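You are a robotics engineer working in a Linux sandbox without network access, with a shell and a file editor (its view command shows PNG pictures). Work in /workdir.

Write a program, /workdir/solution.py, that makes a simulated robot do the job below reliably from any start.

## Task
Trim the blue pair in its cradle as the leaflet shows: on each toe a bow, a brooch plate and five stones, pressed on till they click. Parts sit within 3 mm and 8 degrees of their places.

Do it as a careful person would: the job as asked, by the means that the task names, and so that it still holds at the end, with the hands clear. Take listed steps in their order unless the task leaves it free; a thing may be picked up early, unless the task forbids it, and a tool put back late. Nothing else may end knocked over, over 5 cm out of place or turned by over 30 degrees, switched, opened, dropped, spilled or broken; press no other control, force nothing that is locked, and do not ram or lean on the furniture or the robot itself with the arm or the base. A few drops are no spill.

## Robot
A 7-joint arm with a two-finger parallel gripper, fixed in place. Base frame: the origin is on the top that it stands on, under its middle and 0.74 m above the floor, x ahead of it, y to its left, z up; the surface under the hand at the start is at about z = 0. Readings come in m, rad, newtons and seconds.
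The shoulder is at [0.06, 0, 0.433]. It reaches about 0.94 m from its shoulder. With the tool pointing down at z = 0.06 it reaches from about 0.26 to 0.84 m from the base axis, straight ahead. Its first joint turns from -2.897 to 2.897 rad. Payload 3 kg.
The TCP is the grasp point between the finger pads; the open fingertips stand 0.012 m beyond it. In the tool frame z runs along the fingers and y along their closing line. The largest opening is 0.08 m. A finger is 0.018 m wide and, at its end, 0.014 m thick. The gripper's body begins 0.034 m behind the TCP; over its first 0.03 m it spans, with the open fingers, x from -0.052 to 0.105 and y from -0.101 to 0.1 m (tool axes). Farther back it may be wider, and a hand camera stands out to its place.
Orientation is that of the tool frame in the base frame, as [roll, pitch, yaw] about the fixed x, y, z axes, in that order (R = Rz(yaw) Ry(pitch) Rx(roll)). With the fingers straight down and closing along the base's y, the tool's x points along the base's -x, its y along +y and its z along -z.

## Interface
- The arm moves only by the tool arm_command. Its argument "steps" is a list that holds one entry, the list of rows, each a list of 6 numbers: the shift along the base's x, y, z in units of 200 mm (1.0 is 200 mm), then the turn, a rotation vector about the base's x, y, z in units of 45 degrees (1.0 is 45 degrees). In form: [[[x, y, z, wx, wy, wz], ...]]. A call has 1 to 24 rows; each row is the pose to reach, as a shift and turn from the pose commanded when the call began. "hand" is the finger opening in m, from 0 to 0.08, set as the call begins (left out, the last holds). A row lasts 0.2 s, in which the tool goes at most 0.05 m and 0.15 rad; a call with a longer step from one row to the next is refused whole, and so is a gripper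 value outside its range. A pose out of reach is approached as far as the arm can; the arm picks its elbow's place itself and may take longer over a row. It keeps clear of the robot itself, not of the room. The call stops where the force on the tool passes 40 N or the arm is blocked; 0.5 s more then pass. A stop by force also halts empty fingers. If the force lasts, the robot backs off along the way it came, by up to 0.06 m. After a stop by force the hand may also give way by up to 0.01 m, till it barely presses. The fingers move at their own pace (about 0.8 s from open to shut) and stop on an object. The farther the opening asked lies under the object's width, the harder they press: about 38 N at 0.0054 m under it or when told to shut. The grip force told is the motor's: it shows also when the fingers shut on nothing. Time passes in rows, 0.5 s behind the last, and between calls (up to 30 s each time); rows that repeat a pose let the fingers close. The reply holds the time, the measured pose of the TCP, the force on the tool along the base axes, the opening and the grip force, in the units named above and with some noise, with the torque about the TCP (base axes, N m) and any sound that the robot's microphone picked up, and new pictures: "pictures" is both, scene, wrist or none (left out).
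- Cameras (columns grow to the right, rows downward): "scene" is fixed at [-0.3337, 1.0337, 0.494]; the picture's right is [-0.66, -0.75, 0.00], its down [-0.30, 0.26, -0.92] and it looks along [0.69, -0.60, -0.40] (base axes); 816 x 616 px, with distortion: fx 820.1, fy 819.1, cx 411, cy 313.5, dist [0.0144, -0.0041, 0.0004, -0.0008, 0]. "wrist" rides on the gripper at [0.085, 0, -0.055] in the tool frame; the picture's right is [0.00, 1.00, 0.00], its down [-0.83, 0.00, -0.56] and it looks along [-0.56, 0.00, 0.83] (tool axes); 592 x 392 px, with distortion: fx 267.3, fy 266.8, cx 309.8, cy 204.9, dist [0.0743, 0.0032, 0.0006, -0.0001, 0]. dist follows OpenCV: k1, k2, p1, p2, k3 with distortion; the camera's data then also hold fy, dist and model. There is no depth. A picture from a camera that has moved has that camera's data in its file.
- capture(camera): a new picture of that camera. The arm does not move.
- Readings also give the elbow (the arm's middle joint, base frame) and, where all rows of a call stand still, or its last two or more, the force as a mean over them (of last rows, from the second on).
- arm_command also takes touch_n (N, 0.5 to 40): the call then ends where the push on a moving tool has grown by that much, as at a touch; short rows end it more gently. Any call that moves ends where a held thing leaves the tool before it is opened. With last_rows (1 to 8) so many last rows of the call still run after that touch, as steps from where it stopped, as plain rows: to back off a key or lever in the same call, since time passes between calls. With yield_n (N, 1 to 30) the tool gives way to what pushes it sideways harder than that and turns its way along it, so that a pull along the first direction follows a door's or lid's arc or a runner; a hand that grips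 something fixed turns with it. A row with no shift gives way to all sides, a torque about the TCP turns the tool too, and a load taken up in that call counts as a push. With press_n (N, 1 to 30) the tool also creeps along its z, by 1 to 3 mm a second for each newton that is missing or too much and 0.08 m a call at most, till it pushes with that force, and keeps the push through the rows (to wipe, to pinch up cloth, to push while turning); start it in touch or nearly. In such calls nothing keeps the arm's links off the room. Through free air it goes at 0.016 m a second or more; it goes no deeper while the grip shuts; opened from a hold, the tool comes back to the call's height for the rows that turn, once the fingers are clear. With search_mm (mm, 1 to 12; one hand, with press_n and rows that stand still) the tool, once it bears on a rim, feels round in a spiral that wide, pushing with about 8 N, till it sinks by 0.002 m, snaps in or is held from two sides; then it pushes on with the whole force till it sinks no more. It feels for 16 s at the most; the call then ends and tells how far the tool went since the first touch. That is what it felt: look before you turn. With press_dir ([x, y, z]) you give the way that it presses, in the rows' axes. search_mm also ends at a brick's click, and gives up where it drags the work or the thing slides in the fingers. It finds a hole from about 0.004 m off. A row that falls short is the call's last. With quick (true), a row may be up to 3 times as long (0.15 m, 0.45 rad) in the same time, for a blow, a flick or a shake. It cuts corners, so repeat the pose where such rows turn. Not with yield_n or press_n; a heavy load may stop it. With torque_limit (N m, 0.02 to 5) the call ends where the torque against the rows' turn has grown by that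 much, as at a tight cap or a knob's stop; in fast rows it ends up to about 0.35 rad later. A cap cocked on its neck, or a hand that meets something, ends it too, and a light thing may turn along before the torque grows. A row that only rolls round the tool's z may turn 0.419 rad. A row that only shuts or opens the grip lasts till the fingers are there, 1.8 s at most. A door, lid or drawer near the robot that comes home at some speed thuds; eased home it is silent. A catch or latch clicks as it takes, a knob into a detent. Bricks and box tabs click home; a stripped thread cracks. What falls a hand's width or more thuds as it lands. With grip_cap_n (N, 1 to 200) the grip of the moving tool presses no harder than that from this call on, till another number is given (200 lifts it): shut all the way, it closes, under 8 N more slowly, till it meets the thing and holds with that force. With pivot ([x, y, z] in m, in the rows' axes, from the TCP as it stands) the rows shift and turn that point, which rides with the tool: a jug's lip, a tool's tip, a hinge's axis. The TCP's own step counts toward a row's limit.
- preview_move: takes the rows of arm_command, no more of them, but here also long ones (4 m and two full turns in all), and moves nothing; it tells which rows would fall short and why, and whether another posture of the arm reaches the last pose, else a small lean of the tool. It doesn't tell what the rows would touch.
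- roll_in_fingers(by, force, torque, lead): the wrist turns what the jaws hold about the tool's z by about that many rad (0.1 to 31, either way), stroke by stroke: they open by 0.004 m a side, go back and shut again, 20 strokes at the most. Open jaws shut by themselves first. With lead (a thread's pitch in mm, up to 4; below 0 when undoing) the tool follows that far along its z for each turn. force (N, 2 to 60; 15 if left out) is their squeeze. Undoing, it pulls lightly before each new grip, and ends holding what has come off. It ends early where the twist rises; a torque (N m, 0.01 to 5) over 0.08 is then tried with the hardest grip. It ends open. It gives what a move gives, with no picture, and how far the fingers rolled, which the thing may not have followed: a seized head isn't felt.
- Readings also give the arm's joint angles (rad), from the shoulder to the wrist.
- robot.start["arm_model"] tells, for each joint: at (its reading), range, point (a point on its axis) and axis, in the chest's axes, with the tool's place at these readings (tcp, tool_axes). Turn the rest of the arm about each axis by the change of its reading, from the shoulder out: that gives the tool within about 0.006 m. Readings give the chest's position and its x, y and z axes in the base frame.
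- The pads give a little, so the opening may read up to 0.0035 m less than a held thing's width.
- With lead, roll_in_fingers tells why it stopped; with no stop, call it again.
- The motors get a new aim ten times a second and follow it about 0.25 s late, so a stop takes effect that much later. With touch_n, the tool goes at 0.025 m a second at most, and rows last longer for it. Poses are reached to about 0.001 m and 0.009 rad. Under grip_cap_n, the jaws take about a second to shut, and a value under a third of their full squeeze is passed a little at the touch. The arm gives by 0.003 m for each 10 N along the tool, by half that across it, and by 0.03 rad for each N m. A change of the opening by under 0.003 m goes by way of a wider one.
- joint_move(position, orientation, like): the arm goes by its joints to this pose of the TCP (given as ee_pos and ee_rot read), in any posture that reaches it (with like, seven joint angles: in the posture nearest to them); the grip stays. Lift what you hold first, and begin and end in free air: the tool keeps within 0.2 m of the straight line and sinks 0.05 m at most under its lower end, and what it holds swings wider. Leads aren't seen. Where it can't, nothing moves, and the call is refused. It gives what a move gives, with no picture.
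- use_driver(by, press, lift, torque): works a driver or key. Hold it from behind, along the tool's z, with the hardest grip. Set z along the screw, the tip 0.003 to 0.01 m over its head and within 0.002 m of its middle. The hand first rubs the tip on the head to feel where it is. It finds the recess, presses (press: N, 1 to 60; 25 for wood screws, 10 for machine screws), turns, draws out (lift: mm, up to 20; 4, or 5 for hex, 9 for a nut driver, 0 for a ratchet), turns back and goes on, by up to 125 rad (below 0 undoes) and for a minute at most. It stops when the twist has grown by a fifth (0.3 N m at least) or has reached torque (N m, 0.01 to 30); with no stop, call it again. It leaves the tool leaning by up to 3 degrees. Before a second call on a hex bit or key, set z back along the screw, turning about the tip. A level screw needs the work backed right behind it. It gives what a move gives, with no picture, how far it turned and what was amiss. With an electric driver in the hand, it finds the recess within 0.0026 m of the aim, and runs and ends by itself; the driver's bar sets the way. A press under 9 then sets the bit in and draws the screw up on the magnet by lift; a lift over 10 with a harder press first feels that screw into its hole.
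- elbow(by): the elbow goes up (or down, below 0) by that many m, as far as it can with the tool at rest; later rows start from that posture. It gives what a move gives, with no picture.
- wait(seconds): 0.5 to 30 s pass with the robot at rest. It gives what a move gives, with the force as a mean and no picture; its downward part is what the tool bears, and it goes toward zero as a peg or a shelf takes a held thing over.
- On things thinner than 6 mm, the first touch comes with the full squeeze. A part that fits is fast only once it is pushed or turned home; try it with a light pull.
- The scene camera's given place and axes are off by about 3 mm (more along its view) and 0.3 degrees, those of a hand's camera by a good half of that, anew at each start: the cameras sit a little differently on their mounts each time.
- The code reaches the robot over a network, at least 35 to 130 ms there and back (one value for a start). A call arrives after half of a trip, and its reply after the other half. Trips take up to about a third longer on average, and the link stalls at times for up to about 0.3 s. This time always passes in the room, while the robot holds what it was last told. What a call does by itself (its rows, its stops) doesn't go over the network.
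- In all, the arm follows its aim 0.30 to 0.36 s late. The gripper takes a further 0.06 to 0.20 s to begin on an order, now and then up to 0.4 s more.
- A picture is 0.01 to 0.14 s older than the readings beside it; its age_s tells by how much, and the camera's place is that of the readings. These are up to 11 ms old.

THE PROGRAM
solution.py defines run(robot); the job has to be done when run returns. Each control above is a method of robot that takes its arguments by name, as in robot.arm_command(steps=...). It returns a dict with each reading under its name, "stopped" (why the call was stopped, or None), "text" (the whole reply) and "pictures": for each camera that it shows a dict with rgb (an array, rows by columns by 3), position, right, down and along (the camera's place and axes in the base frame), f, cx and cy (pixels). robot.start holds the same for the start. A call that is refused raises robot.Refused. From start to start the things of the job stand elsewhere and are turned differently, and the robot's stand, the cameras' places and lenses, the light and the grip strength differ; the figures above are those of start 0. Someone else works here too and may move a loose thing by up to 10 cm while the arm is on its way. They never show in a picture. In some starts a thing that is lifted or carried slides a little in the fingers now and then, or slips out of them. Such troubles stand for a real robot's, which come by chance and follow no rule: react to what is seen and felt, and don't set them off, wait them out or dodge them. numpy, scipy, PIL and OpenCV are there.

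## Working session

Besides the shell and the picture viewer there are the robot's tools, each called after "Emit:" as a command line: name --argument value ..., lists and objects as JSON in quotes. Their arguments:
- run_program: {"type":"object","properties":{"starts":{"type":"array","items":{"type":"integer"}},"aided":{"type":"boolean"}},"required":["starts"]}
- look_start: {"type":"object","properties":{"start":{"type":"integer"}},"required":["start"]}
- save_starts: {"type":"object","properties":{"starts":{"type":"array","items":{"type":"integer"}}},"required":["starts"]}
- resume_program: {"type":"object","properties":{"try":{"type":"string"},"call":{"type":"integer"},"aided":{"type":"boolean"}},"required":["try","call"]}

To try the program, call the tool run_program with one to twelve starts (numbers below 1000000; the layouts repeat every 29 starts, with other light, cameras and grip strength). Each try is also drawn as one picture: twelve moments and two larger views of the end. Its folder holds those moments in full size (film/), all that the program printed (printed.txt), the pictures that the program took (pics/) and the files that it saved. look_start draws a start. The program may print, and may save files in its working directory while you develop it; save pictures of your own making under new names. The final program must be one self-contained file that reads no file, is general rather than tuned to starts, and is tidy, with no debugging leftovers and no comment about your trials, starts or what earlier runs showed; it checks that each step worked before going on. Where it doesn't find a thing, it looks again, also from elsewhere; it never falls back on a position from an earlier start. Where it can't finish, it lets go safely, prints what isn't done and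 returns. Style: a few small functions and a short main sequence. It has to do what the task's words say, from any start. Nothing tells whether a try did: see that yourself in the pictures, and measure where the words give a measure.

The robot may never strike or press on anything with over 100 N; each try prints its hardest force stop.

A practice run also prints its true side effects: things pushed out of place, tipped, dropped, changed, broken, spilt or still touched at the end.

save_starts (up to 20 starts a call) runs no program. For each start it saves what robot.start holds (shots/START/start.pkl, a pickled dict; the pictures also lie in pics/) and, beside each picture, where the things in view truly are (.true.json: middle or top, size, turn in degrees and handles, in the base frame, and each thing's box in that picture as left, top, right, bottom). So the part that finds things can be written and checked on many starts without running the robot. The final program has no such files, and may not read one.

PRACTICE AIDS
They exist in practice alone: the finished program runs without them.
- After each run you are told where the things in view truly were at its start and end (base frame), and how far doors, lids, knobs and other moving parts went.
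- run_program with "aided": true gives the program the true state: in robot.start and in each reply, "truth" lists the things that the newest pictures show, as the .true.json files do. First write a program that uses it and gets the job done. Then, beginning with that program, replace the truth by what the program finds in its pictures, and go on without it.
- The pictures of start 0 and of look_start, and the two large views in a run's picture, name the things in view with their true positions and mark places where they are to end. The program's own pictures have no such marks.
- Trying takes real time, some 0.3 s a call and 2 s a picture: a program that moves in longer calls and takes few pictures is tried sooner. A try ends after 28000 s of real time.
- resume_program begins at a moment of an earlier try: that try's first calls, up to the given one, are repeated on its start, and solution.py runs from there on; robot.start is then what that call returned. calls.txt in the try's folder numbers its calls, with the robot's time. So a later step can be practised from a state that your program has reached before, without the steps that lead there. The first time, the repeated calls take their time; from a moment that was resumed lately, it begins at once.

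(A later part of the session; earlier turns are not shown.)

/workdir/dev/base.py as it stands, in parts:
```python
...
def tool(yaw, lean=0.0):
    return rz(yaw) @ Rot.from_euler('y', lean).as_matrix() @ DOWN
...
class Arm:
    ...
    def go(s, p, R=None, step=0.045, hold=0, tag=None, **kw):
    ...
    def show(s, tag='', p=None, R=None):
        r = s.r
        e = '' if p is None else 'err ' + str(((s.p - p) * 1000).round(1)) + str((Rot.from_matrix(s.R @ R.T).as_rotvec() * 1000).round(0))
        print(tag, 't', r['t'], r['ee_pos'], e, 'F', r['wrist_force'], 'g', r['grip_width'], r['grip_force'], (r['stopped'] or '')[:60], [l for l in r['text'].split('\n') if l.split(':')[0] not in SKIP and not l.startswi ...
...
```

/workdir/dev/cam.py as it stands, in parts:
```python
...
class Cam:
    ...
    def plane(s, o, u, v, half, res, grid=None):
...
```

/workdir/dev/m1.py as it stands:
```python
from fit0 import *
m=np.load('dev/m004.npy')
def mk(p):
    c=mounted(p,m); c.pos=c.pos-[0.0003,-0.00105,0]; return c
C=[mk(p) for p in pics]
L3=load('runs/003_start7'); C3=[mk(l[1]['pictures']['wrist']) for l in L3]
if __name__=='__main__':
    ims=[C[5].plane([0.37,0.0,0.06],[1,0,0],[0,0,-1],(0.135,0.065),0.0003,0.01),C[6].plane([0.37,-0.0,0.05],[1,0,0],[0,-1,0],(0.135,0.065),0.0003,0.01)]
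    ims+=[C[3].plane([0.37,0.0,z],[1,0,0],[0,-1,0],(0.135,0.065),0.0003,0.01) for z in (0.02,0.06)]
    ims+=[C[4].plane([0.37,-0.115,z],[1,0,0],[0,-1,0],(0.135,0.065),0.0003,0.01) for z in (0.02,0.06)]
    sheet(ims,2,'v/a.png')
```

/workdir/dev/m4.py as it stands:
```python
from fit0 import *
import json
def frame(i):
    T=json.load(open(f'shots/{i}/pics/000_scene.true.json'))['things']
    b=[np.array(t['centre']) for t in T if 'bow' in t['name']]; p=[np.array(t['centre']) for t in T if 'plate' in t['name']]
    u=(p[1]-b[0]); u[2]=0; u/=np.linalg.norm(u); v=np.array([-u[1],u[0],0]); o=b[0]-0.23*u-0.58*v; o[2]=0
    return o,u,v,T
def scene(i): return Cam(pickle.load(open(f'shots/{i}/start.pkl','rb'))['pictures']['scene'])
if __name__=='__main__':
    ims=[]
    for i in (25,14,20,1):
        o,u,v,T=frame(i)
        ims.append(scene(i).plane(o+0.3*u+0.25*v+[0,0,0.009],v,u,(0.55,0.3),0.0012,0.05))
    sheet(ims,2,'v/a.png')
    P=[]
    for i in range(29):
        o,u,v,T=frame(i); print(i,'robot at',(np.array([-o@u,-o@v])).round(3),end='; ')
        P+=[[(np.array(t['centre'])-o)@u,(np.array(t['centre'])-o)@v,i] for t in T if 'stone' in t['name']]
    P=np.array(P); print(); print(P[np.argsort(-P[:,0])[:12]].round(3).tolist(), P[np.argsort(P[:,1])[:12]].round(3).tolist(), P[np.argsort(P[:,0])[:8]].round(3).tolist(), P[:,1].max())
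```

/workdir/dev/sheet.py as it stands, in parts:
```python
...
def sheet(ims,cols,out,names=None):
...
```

View /workdir/v/a.png

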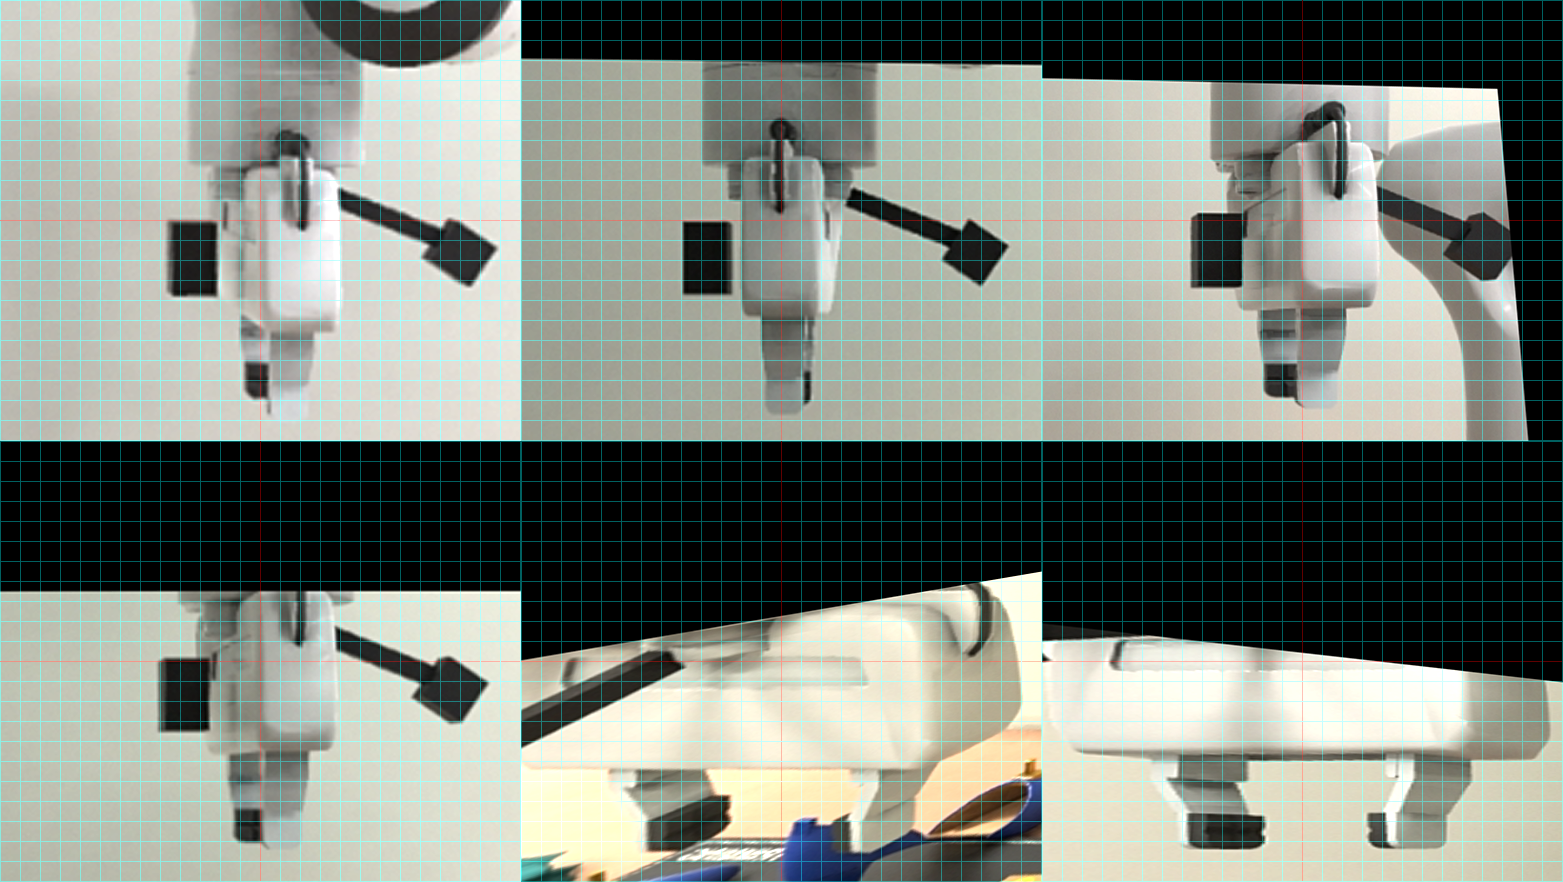

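```bash
cd /workdir
cat > dev/e7.py <<'E'
def run(robot):
    a = Arm(robot)
    def prev(poses):
        rows=[np.r_[(p-a.cp)/0.2, w/(np.pi/4)].tolist() for p,w in poses]
        r=robot.preview_move(steps=[rows]); print('PREVIEW', {k:v for k,v in r.items() if k!='pictures'})
    P=np.array([0.40,0.0,0.2])
    a.go(P, tool(0), tag='home')
    prev([(P,np.array([0,0,np.radians(d)])) for d in (90,180,205,215,225,240)])
    prev([(P,np.array([0,0,np.radians(d)])) for d in (-90,-115,-125,-135,-150)])
    prev([(P+[0.3,0,0],np.zeros(3)),(P+[0.5,0,0],np.zeros(3))])
    prev([(P+[0.1,0,0],np.zeros(3))])
    for d in (-90,-115,-125,-135,-145):
        a.go(P, tool(np.radians(d)), tag=str(d), hold=2); print(a.r['joint angles'], a.r['elbow'], a.r['text'].split('\n')[-1])
    for d in (-60,0,90,180,205,215,225,235):
        a.go(P, tool(np.radians(d)), tag=str(d), hold=2); print(a.r['joint angles'], a.r['elbow'])
    for d in (150,60,0):
        a.go(P, tool(np.radians(d)), tag=str(d), hold=2); print(a.r['joint angles'], a.r['elbow'])
    for k in range(3):
        Q=P+[0.002*k,0.001,0]
        a.r=robot.joint_move(position=Q.tolist(), orientation=[np.pi,0,np.pi], like=a.r['joint angles']); a.cp=Q; a.cR=tool(0); a.show('jm',Q,tool(0))
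    for k in range(6):
        a.go(P+[0.01*k,0.004*k,-0.007*k], tag='step', hold=2)
    a.r=robot.elbow(by=-0.05); a.show('elbow'); print(a.r['joint angles'], a.r['elbow'])
E
cat dev/base.py dev/e7.py > solution.py; df -h /workdir | tail -1; du -sh runs
```

```text
/dev/vda        252G  1.7G   80G   3% /
155M	runs
```

Emit:
run_program --starts '[7]' --aided true

```text
start 7: the program ran to its end; ended at 57 s after 31 calls; force stops 0; side effects: none; picture: runs/009_start7/film.png
truly, at the start (base frame, m): shoe cradle middle [0.375, 0.22, 0.027], turned -90.0 degrees; blue left shoe middle [0.369, -0.115, 0.063], turned 90.0 degrees; blue right shoe middle [0.368, 0.0, 0.063], turned 90.0 degrees; white bow middle [0.23, 0.58, 0.024], turned -90.0 degrees; gold brooch plate middle [0.373, 0.58, 0.025], turned -90.0 degrees; white bow middle [0.298, 0.58, 0.024], turned -90.0 degrees; gold brooch plate middle [0.447, 0.58, 0.025], turned -90.0 degrees; pink stone middle [0.244, 0.436, 0.015], turned 21.0 degrees; pink stone middle [0.186, 0.432, 0.015], turned -121.0 degrees; pink stone middle [0.468, 0.474, 0.015], turned 28.0 degrees; pink stone middle [0.43, 0.396, 0.015], turned 67.0 degrees; green centre stone middle [0.473, 0.408, 0.018], turned -95.0 degrees; pink stone middle [0.494, 0.366, 0.015], turned -116.0 degrees; pink stone middle [0.186, 0.27, 0.015], turned -10.0 degrees; pink stone middle [0.298, 0.366, 0.015], turned -128.0 degrees; pink stone middle [0.22, 0.658, 0.015], turned 112.0 degrees
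truly, at the end (base frame, m): shoe cradle middle [0.375, 0.22, 0.027], turned -90.0 degrees; blue left shoe middle [0.369, -0.115, 0.063], turned 90.0 degrees; blue right shoe middle [0.368, 0.0, 0.063], turned 90.0 degrees; white bow middle [0.23, 0.58, 0.024], turned -90.0 degrees; gold brooch plate middle [0.373, 0.58, 0.025], turned -90.0 degrees; white bow middle [0.298, 0.58, 0.024], turned -90.0 degrees; gold brooch plate middle [0.447, 0.58, 0.025], turned -90.0 degrees; pink stone middle [0.244, 0.436, 0.015], turned 21.0 degrees; pink stone middle [0.186, 0.432, 0.015], turned -121.0 degrees; pink stone middle [0.468, 0.474, 0.015], turned 28.0 degrees; pink stone middle [0.43, 0.396, 0.015], turned 67.0 degrees; green centre stone middle [0.473, 0.408, 0.018], turned -95.0 degrees; pink stone middle [0.494, 0.366, 0.015], turned -116.0 degrees; pink stone middle [0.186, 0.27, 0.015], turned -10.0 degrees; pink stone middle [0.298, 0.366, 0.015], turned -128.0 degrees; pink stone middle [0.22, 0.658, 0.015], turned 112.0 degrees
'mean force: [0.08, 0.11, 0.0]']
[0.689, -0.068, -0.735, 2.908, -0.162, 0.288, -3.637] [0.1259, -0.022, 0.7531]
225 t 32.1 [0.4009, -0.0005, 0.1995] err [ 0.9 -0.5 -0.5][-2. -2. -3.] F [0.7, -0.5, 0.2] g 0.0799 0.0  ['mean force: [0.09, 0.11, -0.24]']
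[1.168, -0.129, -1.281, 2.896, -0.421, 0.309, -3.632] [0.1268, -0.0454, 0.7502]
235 t 33.7 [0.4004, 0.0003, 0.1997] err [ 0.4  0.3 -0.3][-3. -0.  0.] F [0.0, 0.2, 0.3] g 0.0799 0.1  ['mean force: [0.03, 0.24, -0.19]']
[1.302, -0.215, -1.473, 2.875, -0.66, 0.358, -3.641] [0.1243, -0.0794, 0.7443]
150 t 37.1 [0.4004, -0.0004, 0.2004] err [ 0.4 -0.4  0.4][-0.  3.  2.] F [-1.1, 0.4, 0.5] g 0.0799 0.0  ['mean force: [0.2, -0.18, 0.03]']
[1.126, -0.127, -1.236, 2.896, -0.405, 0.314, -2.34] [0.1268, -0.0432, 0.7503]
60 t 40.7 [0.3999, -0.0003, 0.1997] err [-0.1 -0.3 -0.3][2. 3. 1.] F [1.1, 0.0, -0.2] g 0.0799 0.0  ['mean force: [0.09, -0.11, 0.05]']
[0.866, -0.08, -0.929, 2.906, -0.218, 0.291, -0.901] [0.1233, -0.0246, 0.7538]
0 t 43.4 [0.3995, 0.0002, 0.1997] err [-0.5  0.2 -0.3][-1.  0. -2.] F [0.2, -0.2, -0.3] g 0.0799 0.0  ['mean force: [-0.4, 0.2, 0.18]']
[0.714, -0.07, -0.759, 2.911, -0.169, 0.284, 0.119] [0.1272, -0.016, 0.7535]
jm t 44.5 [0.4001, 0.0011, 0.1997] err [ 0.1  0.1 -0.3][-1.  0. -1.] F [0.1, -0.4, -0.4] g 0.0799 0.1  []
jm t 45.5 [0.4016, 0.0008, 0.1996] err [-0.4 -0.2 -0.4][-1.  0. -2.] F [-0.3, 1.1, 0.3] g 0.0799 0.1  []
jm t 46.5 [0.4041, 0.0015, 0.1998] err [ 0.1  0.5 -0.2][ 2. -0. -1.] F [0.5, -0.1, -0.4] g 0.0799 0.0  []
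step t 47.9 [0.4, -0.0006, 0.1994] err [ 0.  -0.6 -0.6][ 2. -0. -1.] F [-0.6, -0.3, -0.9] g 0.0799 0.1  ['mean force: [-0.07, 0.11, 0.22]']
step t 49.2 [0.4102, 0.0042, 0.1922] err [ 0.2  0.2 -0.8][-1.  0. -1.] F [0.1, 0.2, 0.5] g 0.0799 0.1  ['mean force: [0.25, -0.04, -0.08]']
step t 50.6 [0.4195, 0.0087, 0.1843] err [-0.5  0.7 -1.7][ 2. -2. -2.] F [-0.1, -0.3, -0.1] g 0.0799 0.0  ['mean force: [0.2, -0.05, 0.08]']
step t 52.0 [0.43, 0.0128, 0.1779] err [-0.   0.8 -1.1][-1.  0. -1.] F [0.6, -0.1, 0.4] g 0.0799 0.0  ['mean force: [0.45, -0.14, -0.07]']
step t 53.3 [0.44, 0.0155, 0.1715] err [ 0.  -0.5 -0.5][-1.  0. -2.] F [0.3, 0.2, 0.1] g 0.0799 0.1  ['mean force: [0.22, 0.07, -0.19]']
step t 54.7 [0.4502, 0.0194, 0.1652] err [ 0.2 -0.6  0.2][-1.  0. -2.] F [-0.4, -0.3, 0.6] g 0.0799 0.1  ['mean force: [0.19, 0.02, -0.37]']
elbow t 56.6 [0.45, 0.0199, 0.1656]  F [0.2, -0.3, 0.2] g 0.0799 0.1  []
[1.417, 0.578, -1.143, 2.635, 1.178, 0.569, -0.768] [0.1632, 0.1876, 0.6777]
```

```bash
cd /workdir; head -c 5000 runs/009_start7/printed.txt
```

```text
home t 2.4 [0.4003, -0.0011, 0.199] err [ 0.3 -1.1 -1. ][4. 0. 2.] F [0.5, 0.1, 0.3] g 0.0799 0.1  []
PREVIEW {'stopped': None, 'text': 'every row is in reach', 'every row is in reach': '', 'truth': [{'name': 'shoe cradle', 'centre': [0.375, 0.22, 0.027], 'size': [0.23, 0.26, 0.036], 'yaw': -90.0, 'tilt': 0, 'foot_top_z': [0.009, 0.045]}, {'name': 'blue left shoe', 'centre': [0.369, -0.115, 0.063], 'size': [0.076, 0.247, 0.108], 'yaw': 90.0, 'tilt': 0, 'foot_top_z': [0.009, 0.117]}, {'name': 'blue right shoe', 'centre': [0.368, 0.0, 0.063], 'size': [0.076, 0.247, 0.108], 'yaw': 90.0, 'tilt': 0, 'foot_top_z': [0.009, 0.117]}, {'name': 'white bow', 'centre': [0.23, 0.58, 0.024], 'size': [0.074, 0.028, 0.006], 'yaw': -90.0, 'tilt':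 0, 'foot_top_z': [0.021, 0.027]}, {'name': 'gold brooch plate', 'centre': [0.373, 0.58, 0.025], 'size': [0.04, 0.04, 0.008], 'yaw': -90.0, 'tilt': 0, 'foot_top_z': [0.021, 0.029]}, {'name': 'white bow', 'centre': [0.298, 0.58, 0.024], 'size': [0.074, 0.028, 0.006], 'yaw': -90.0, 'tilt': 0, 'foot_top_z': [0.021, 0.027]}, {'name': 'gold brooch plate', 'centre': [0.447, 0.58, 0.025], 'size': [0.04, 0.04, 0.008], 'yaw': -90.0, 'tilt': 0, 'foot_top_z': [0.021, 0.029]}, {'name': 'pink stone', 'centre': [0.244, 0.436, 0.015], 'size': [0.013, 0.013, 0.011], 'yaw': 21.0, 'tilt': 0, 'foot_top_z': [0.009, 0.02]}, {'name': 'pink stone', 'centre': [0.186, 0.432, 0.015], 'size': [0.013, 0.013, 0.011], 'yaw': -121.0, 'tilt': 0, 'foot_top_z': [0.009, 0.02]}, {'name': 'pink stone', 'centre': [0.468, 0.474, 0.015], 'size': [0.013, 0.013, 0.011], 'yaw': 28.0, 'tilt': 0, 'foot_top_z': [0.009, 0.02]}, {'name': 'pink stone', 'centre': [0.43, 0.396, 0.015], 'size': [0.013, 0.013, 0.011], 'yaw': 67.0, 'tilt': 0, 'foot_top_z': [0.009, 0.02]}, {'name': 'green centre stone', 'centre': [0.473, 0.408, 0.018], 'size': [0.018, 0.018, 0.019], 'yaw': -95.0, 'tilt': 0, 'foot_top_z': [0.009, 0.028]}, {'name': 'pink stone', 'centre': [0.494, 0.366, 0.015], 'size': [0.013, 0.013, 0.011], 'yaw': -116.0, 'tilt': 0, 'foot_top_z': [0.009, 0.02]}, {'name': 'pink stone', 'centre': [0.186, 0.27, 0.015], 'size': [0.013, 0.013, 0.011], 'yaw': -10.0, 'tilt': 0, 'foot_top_z': [0.009, 0.02]}, {'name': 'pink stone', 'centre': [0.298, 0.366, 0.015], 'size': [0.013, 0.013, 0.011], 'yaw': -128.0, 'tilt': 0, 'foot_top_z': [0.009, 0.02]}, {'name': 'pink stone', 'centre': [0.22, 0.658, 0.015], 'size': [0.013, 0.013, 0.011], 'yaw': 112.0, 'tilt': 0, 'foot_top_z': [0.009, 0.02]}]}
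PREVIEW {'stopped': None, 'text': 'every row is in reach', 'every row is in reach': '', 'truth': [{'name': 'shoe cradle', 'centre': [0.375, 0.22, 0.027], 'size': [0.23, 0.26, 0.036], 'yaw': -90.0, 'tilt': 0, 'foot_top_z': [0.009, 0.045]}, {'name': 'blue left shoe', 'centre': [0.369, -0.115, 0.063], 'size': [0.076, 0.247, 0.108], 'yaw': 90.0, 'tilt': 0, 'foot_top_z': [0.009, 0.117]}, {'name': 'blue right shoe', 'centre': [0.368, 0.0, 0.063], 'size': [0.076, 0.247, 0.108], 'yaw': 90.0, 'tilt': 0, 'foot_top_z': [0.009, 0.117]}, {'name': 'white bow', 'centre': [0.23, 0.58, 0.024], 'size': [0.074, 0.028, 0.006], 'yaw': -90.0, 'tilt': 0, 'foot_top_z': [0.021, 0.027]}, {'name': 'gold brooch plate', 'centre': [0.373, 0.58, 0.025], 'size': [0.04, 0.04, 0.008], 'yaw': -90.0, 'tilt': 0, 'foot_top_z': [0.021, 0.029]}, {'name': 'white bow', 'centre': [0.298, 0.58, 0.024], 'size': [0.074, 0.028, 0.006], 'yaw': -90.0, 'tilt': 0, 'foot_top_z': [0.021, 0.027]}, {'name': 'gold brooch plate', 'centre': [0.447, 0.58, 0.025], 'size': [0.04, 0.04, 0.008], 'yaw': -90.0, 'tilt': 0, 'foot_top_z': [0.021, 0.029]}, {'name': 'pink stone', 'centre': [0.244, 0.436, 0.015], 'size': [0.013, 0.013, 0.011], 'yaw': 21.0, 'tilt': 0, 'foot_top_z': [0.009, 0.02]}, {'name': 'pink stone', 'centre': [0.186, 0.432, 0.015], 'size': [0.013, 0.013, 0.011], 'yaw': -121.0, 'tilt': 0, 'foot_top_z': [0.009, 0.02]}, {'name': 'pink stone', 'centre': [0.468, 0.474, 0.015], 'size': [0.013, 0.013, 0.011], 'yaw': 28.0, 'tilt': 0, 'foot_top_z': [0.009, 0.02]}, {'name': 'pink stone', 'centre': [0.43, 0.396, 0.015], 'size': [0.013, 0.013, 0.011], 'yaw': 67.0, 'tilt': 0, 'foot_top_z': [0.009, 0.02]}, {'name': 'green centre stone', 'centre': [0.473, 0.408, 0.018], 'size': [0.018, 0.018, 0.019], 'yaw': -95.0, 'tilt': 0, 'foot_top_z':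 [0.009, 0.028]}, {'name': 'pink stone', 'centre': [0.494, 0.366, 0.015], 'size': [0.013, 0.013, 0.011], 'yaw': -116.0, 'tilt': 0, 'foot_top_z': [0.009, 0.02]}, {'name': 'pink stone', 'centre': [0.186, 0.27, 0.015], 'size': [0.013, 0.013, 0.011], 'yaw': -10.0, 'tilt': 0, 'foot_top_z': [0.009, 0.02]}, {'name': 'pink stone', 'centre': [0.298, 0.366, 0.015], 'size': [0.013, 0.013, 0.011], 'yaw': -128.0, 'tilt': 0, 'foot_top_z': [0.009, 0.02]}, {'name': 'pink stone', 'centre': [0.22, 0.658, 0.015], 'size': [0.013, 0.013, 0.011], 'yaw': 112.0, 'tilt': 0, 'foot_top_z': [0.009, 0.02]}]}
PREVIEW {'stopped': None, 'text': 'would fall short: row 2 (row 2: the arm is stretched; short by 0.034 m and 0.0 ra
```

```bash
cd /workdir; sed -e "s/'truth'.*//" runs/009_start7/printed.txt | sed -n 4,26p | cut -c1-420
```

```text
PREVIEW {'stopped': None, 'text': 'would fall short: row 2 (row 2: the arm is stretched; short by 0.034 m and 0.0 rad; no clear posture reaches the last pose from here; it does with the tool turned by [0.0, -0.524, 0.0] rad about the base axes)', 'would fall short': 'row 2 (row 2: the arm is stretched; short by 0.034 m and 0.0 rad; no clear posture reaches the last pose from here; it does with the tool turned by [0.0
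PREVIEW {'stopped': None, 'text': 'every row is in reach', 'every row is in reach': '', 
-90 t 6.3 [0.3997, -0.0001, 0.1997] err [-0.3 -0.1 -0.3][-4.  4.  3.] F [0.4, 0.2, -0.1] g 0.0799 0.1  ['mean force: [0.14, 0.08, 0.11]']
[0.253, -0.052, -0.267, 2.909, -0.065, 0.284, 1.614] [0.1264, -0.0057, 0.7524] chest axes: [[1.0, 0.0, 0.0], [0.0, 1.0, 0.0], [0.0, 0.0, 1.0]]
-115 t 8.3 [0.3999, -0.0001, 0.1996] err [-0.1 -0.1 -0.4][-2. -1. -1.] F [-0.3, 0.3, 0.5] g 0.0799 0.1  ['mean force: [0.2, 0.44, -0.25]']
[0.218, -0.051, -0.23, 2.913, -0.051, 0.278, 2.044] [0.1264, -0.0057, 0.7524] chest axes: [[1.0, 0.0, 0.0], [0.0, 1.0, 0.0], [0.0, 0.0, 1.0]]
-125 t 10.2 [0.3999, -0.0007, 0.1996] err [-0.1 -0.7 -0.4][-1. -1.  2.] F [-0.4, 0.3, -0.4] g 0.0799 0.1  ['mean force: [0.11, 0.19, 0.03]']
[-0.67, -0.065, 0.71, 2.911, 0.147, 0.281, 2.079] [0.1249, 0.0168, 0.7528] chest axes: [[1.0, 0.0, 0.0], [0.0, 1.0, 0.0], [0.0, 0.0, 1.0]]
-135 t 11.8 [0.3997, 0.0002, 0.2001] err [-0.3  0.2  0.1][ 0. -3. -1.] F [0.1, 0.3, -1.0] g 0.0799 0.1  ['mean force: [0.08, -0.04, -0.11]']
[-1.126, -0.127, 1.237, 2.899, 0.408, 0.305, 2.075] [0.1271, 0.0451, 0.7504] chest axes: [[1.0, 0.0, 0.0], [0.0, 1.0, 0.0], [0.0, 0.0, 1.0]]
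-145 t 13.4 [0.3994, 0.0, 0.1994] err [-0.6  0.  -0.6][-0. -3.  5.] F [-0.3, 1.1, 1.1] g 0.0799 0.0  ['mean force: [-0.18, -0.14, -0.27]']
[-1.3, -0.216, 1.473, 2.878, 0.66, 0.353, 2.068] [0.1207, 0.0789, 0.7408] chest axes: [[1.0, 0.0, 0.0], [0.0, 1.0, 0.0], [0.0, 0.0, 1.0]]
-60 t 16.8 [0.3999, -0.0003, 0.2] err [-0.1 -0.3  0. ][ 0. -1. -0.] F [0.0, 0.4, 0.7] g 0.0799 0.0  ['mean force: [0.12, 0.16, -0.13]']
[-1.115, -0.12, 1.218, 2.899, 0.387, 0.305, 0.778] [0.1249, 0.045, 0.7507]
0 t 19.5 [0.4001, -0.0003, 0.1992] err [ 0.1 -0.3 -0.8][ 2.  4. -4.] F [-1.0, -0.1, 0.1] g 0.0799 0.0  ['mean force: [0.15, -0.02, -0.08]']
[-0.929, -0.082, 0.995, 2.904, 0.243, 0.293, -0.166] [0.128, 0.0257, 0.7527]
90 t 23.1 [0.3999, -0.0001, 0.1999] err [-0.1 -0.1 -0.1][ 2.  0. -1.] F [0.3, 0.2, 0.3] g 0.0799 0.0  ['mean force: [-0.06, -0.25, -0.01]']
[-0.689, -0.068, 0.735, 2.909, 0.171, 0.286, -1.689] [0.1272, 0.0158, 0.7515]
180 t 26.7 [0.4, -0.0003, 0.1999] err [ 0.  -0.3 -0.1][2. 3. 2.] F [0.9, -0.2, 0.5] g 0.0799 0.0  ['mean force: [0.14, 0.02, 0.19]']
[-0.503, -0.059, 0.531, 2.909, 0.11, 0.288, -3.222] [0.1262, 0.0094, 0.7524]
205 t 28.6 [0.4001, -0.0003, 0.2004] err [ 0.1 -0.3  0.4][1. 2. 1.] F [0.2, -0.2, 0.0] g 0.0799 0.0  ['mean force: [0.03, 0.01, -0.21]']
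[-0.454, -0.059, 0.48, 2.909, 0.101, 0.29, -3.651] [0.1265, 0.0119, 0.7552]
215 t 30.6 [0.4004, -0.0, 0.2001] err [ 0.4 -0.   0.1][-0. -0. -4.] F [0.1, -0.7, 0.0] g 0.0799 0.0  ['mean force: [0.08, 0.11, 0.0]']
```

```bash
cd /workdir
cat > dev/s4.py <<'E'
from m1 import *
import m4
ims=[C[3].plane([0.312+0.05,0.0,0.009+z],[1,0,0],[0,-1,0],(0.14,0.05),0.0003,0.01) for z in (0.012,0.035)]
ims+=[C[5].plane([0.312+0.05,0.0,0.059],[1,0,0],[0,0,-1],(0.14,0.05),0.0003,0.01)]
ims+=[C[7].plane([0.312+0.05,0.0,0.009+0.015],[1,0,0],[0,-1,0],(0.14,0.05),0.0003,0.01)]
for i in (25,12):
    o,u,v,T=m4.frame(i); a=np.radians(30)
    w=u*np.sin(a)+np.array([0,0,np.cos(a)])
    ims.append(m4.scene(i).plane(o+0.545*u+0.44*v+0.1*w,-v,-w,(0.42,0.15),0.0009,0.05))
sheet(ims,2,'v/a.png')
E
python3 dev/s4.py
```

```text
(no output)
```

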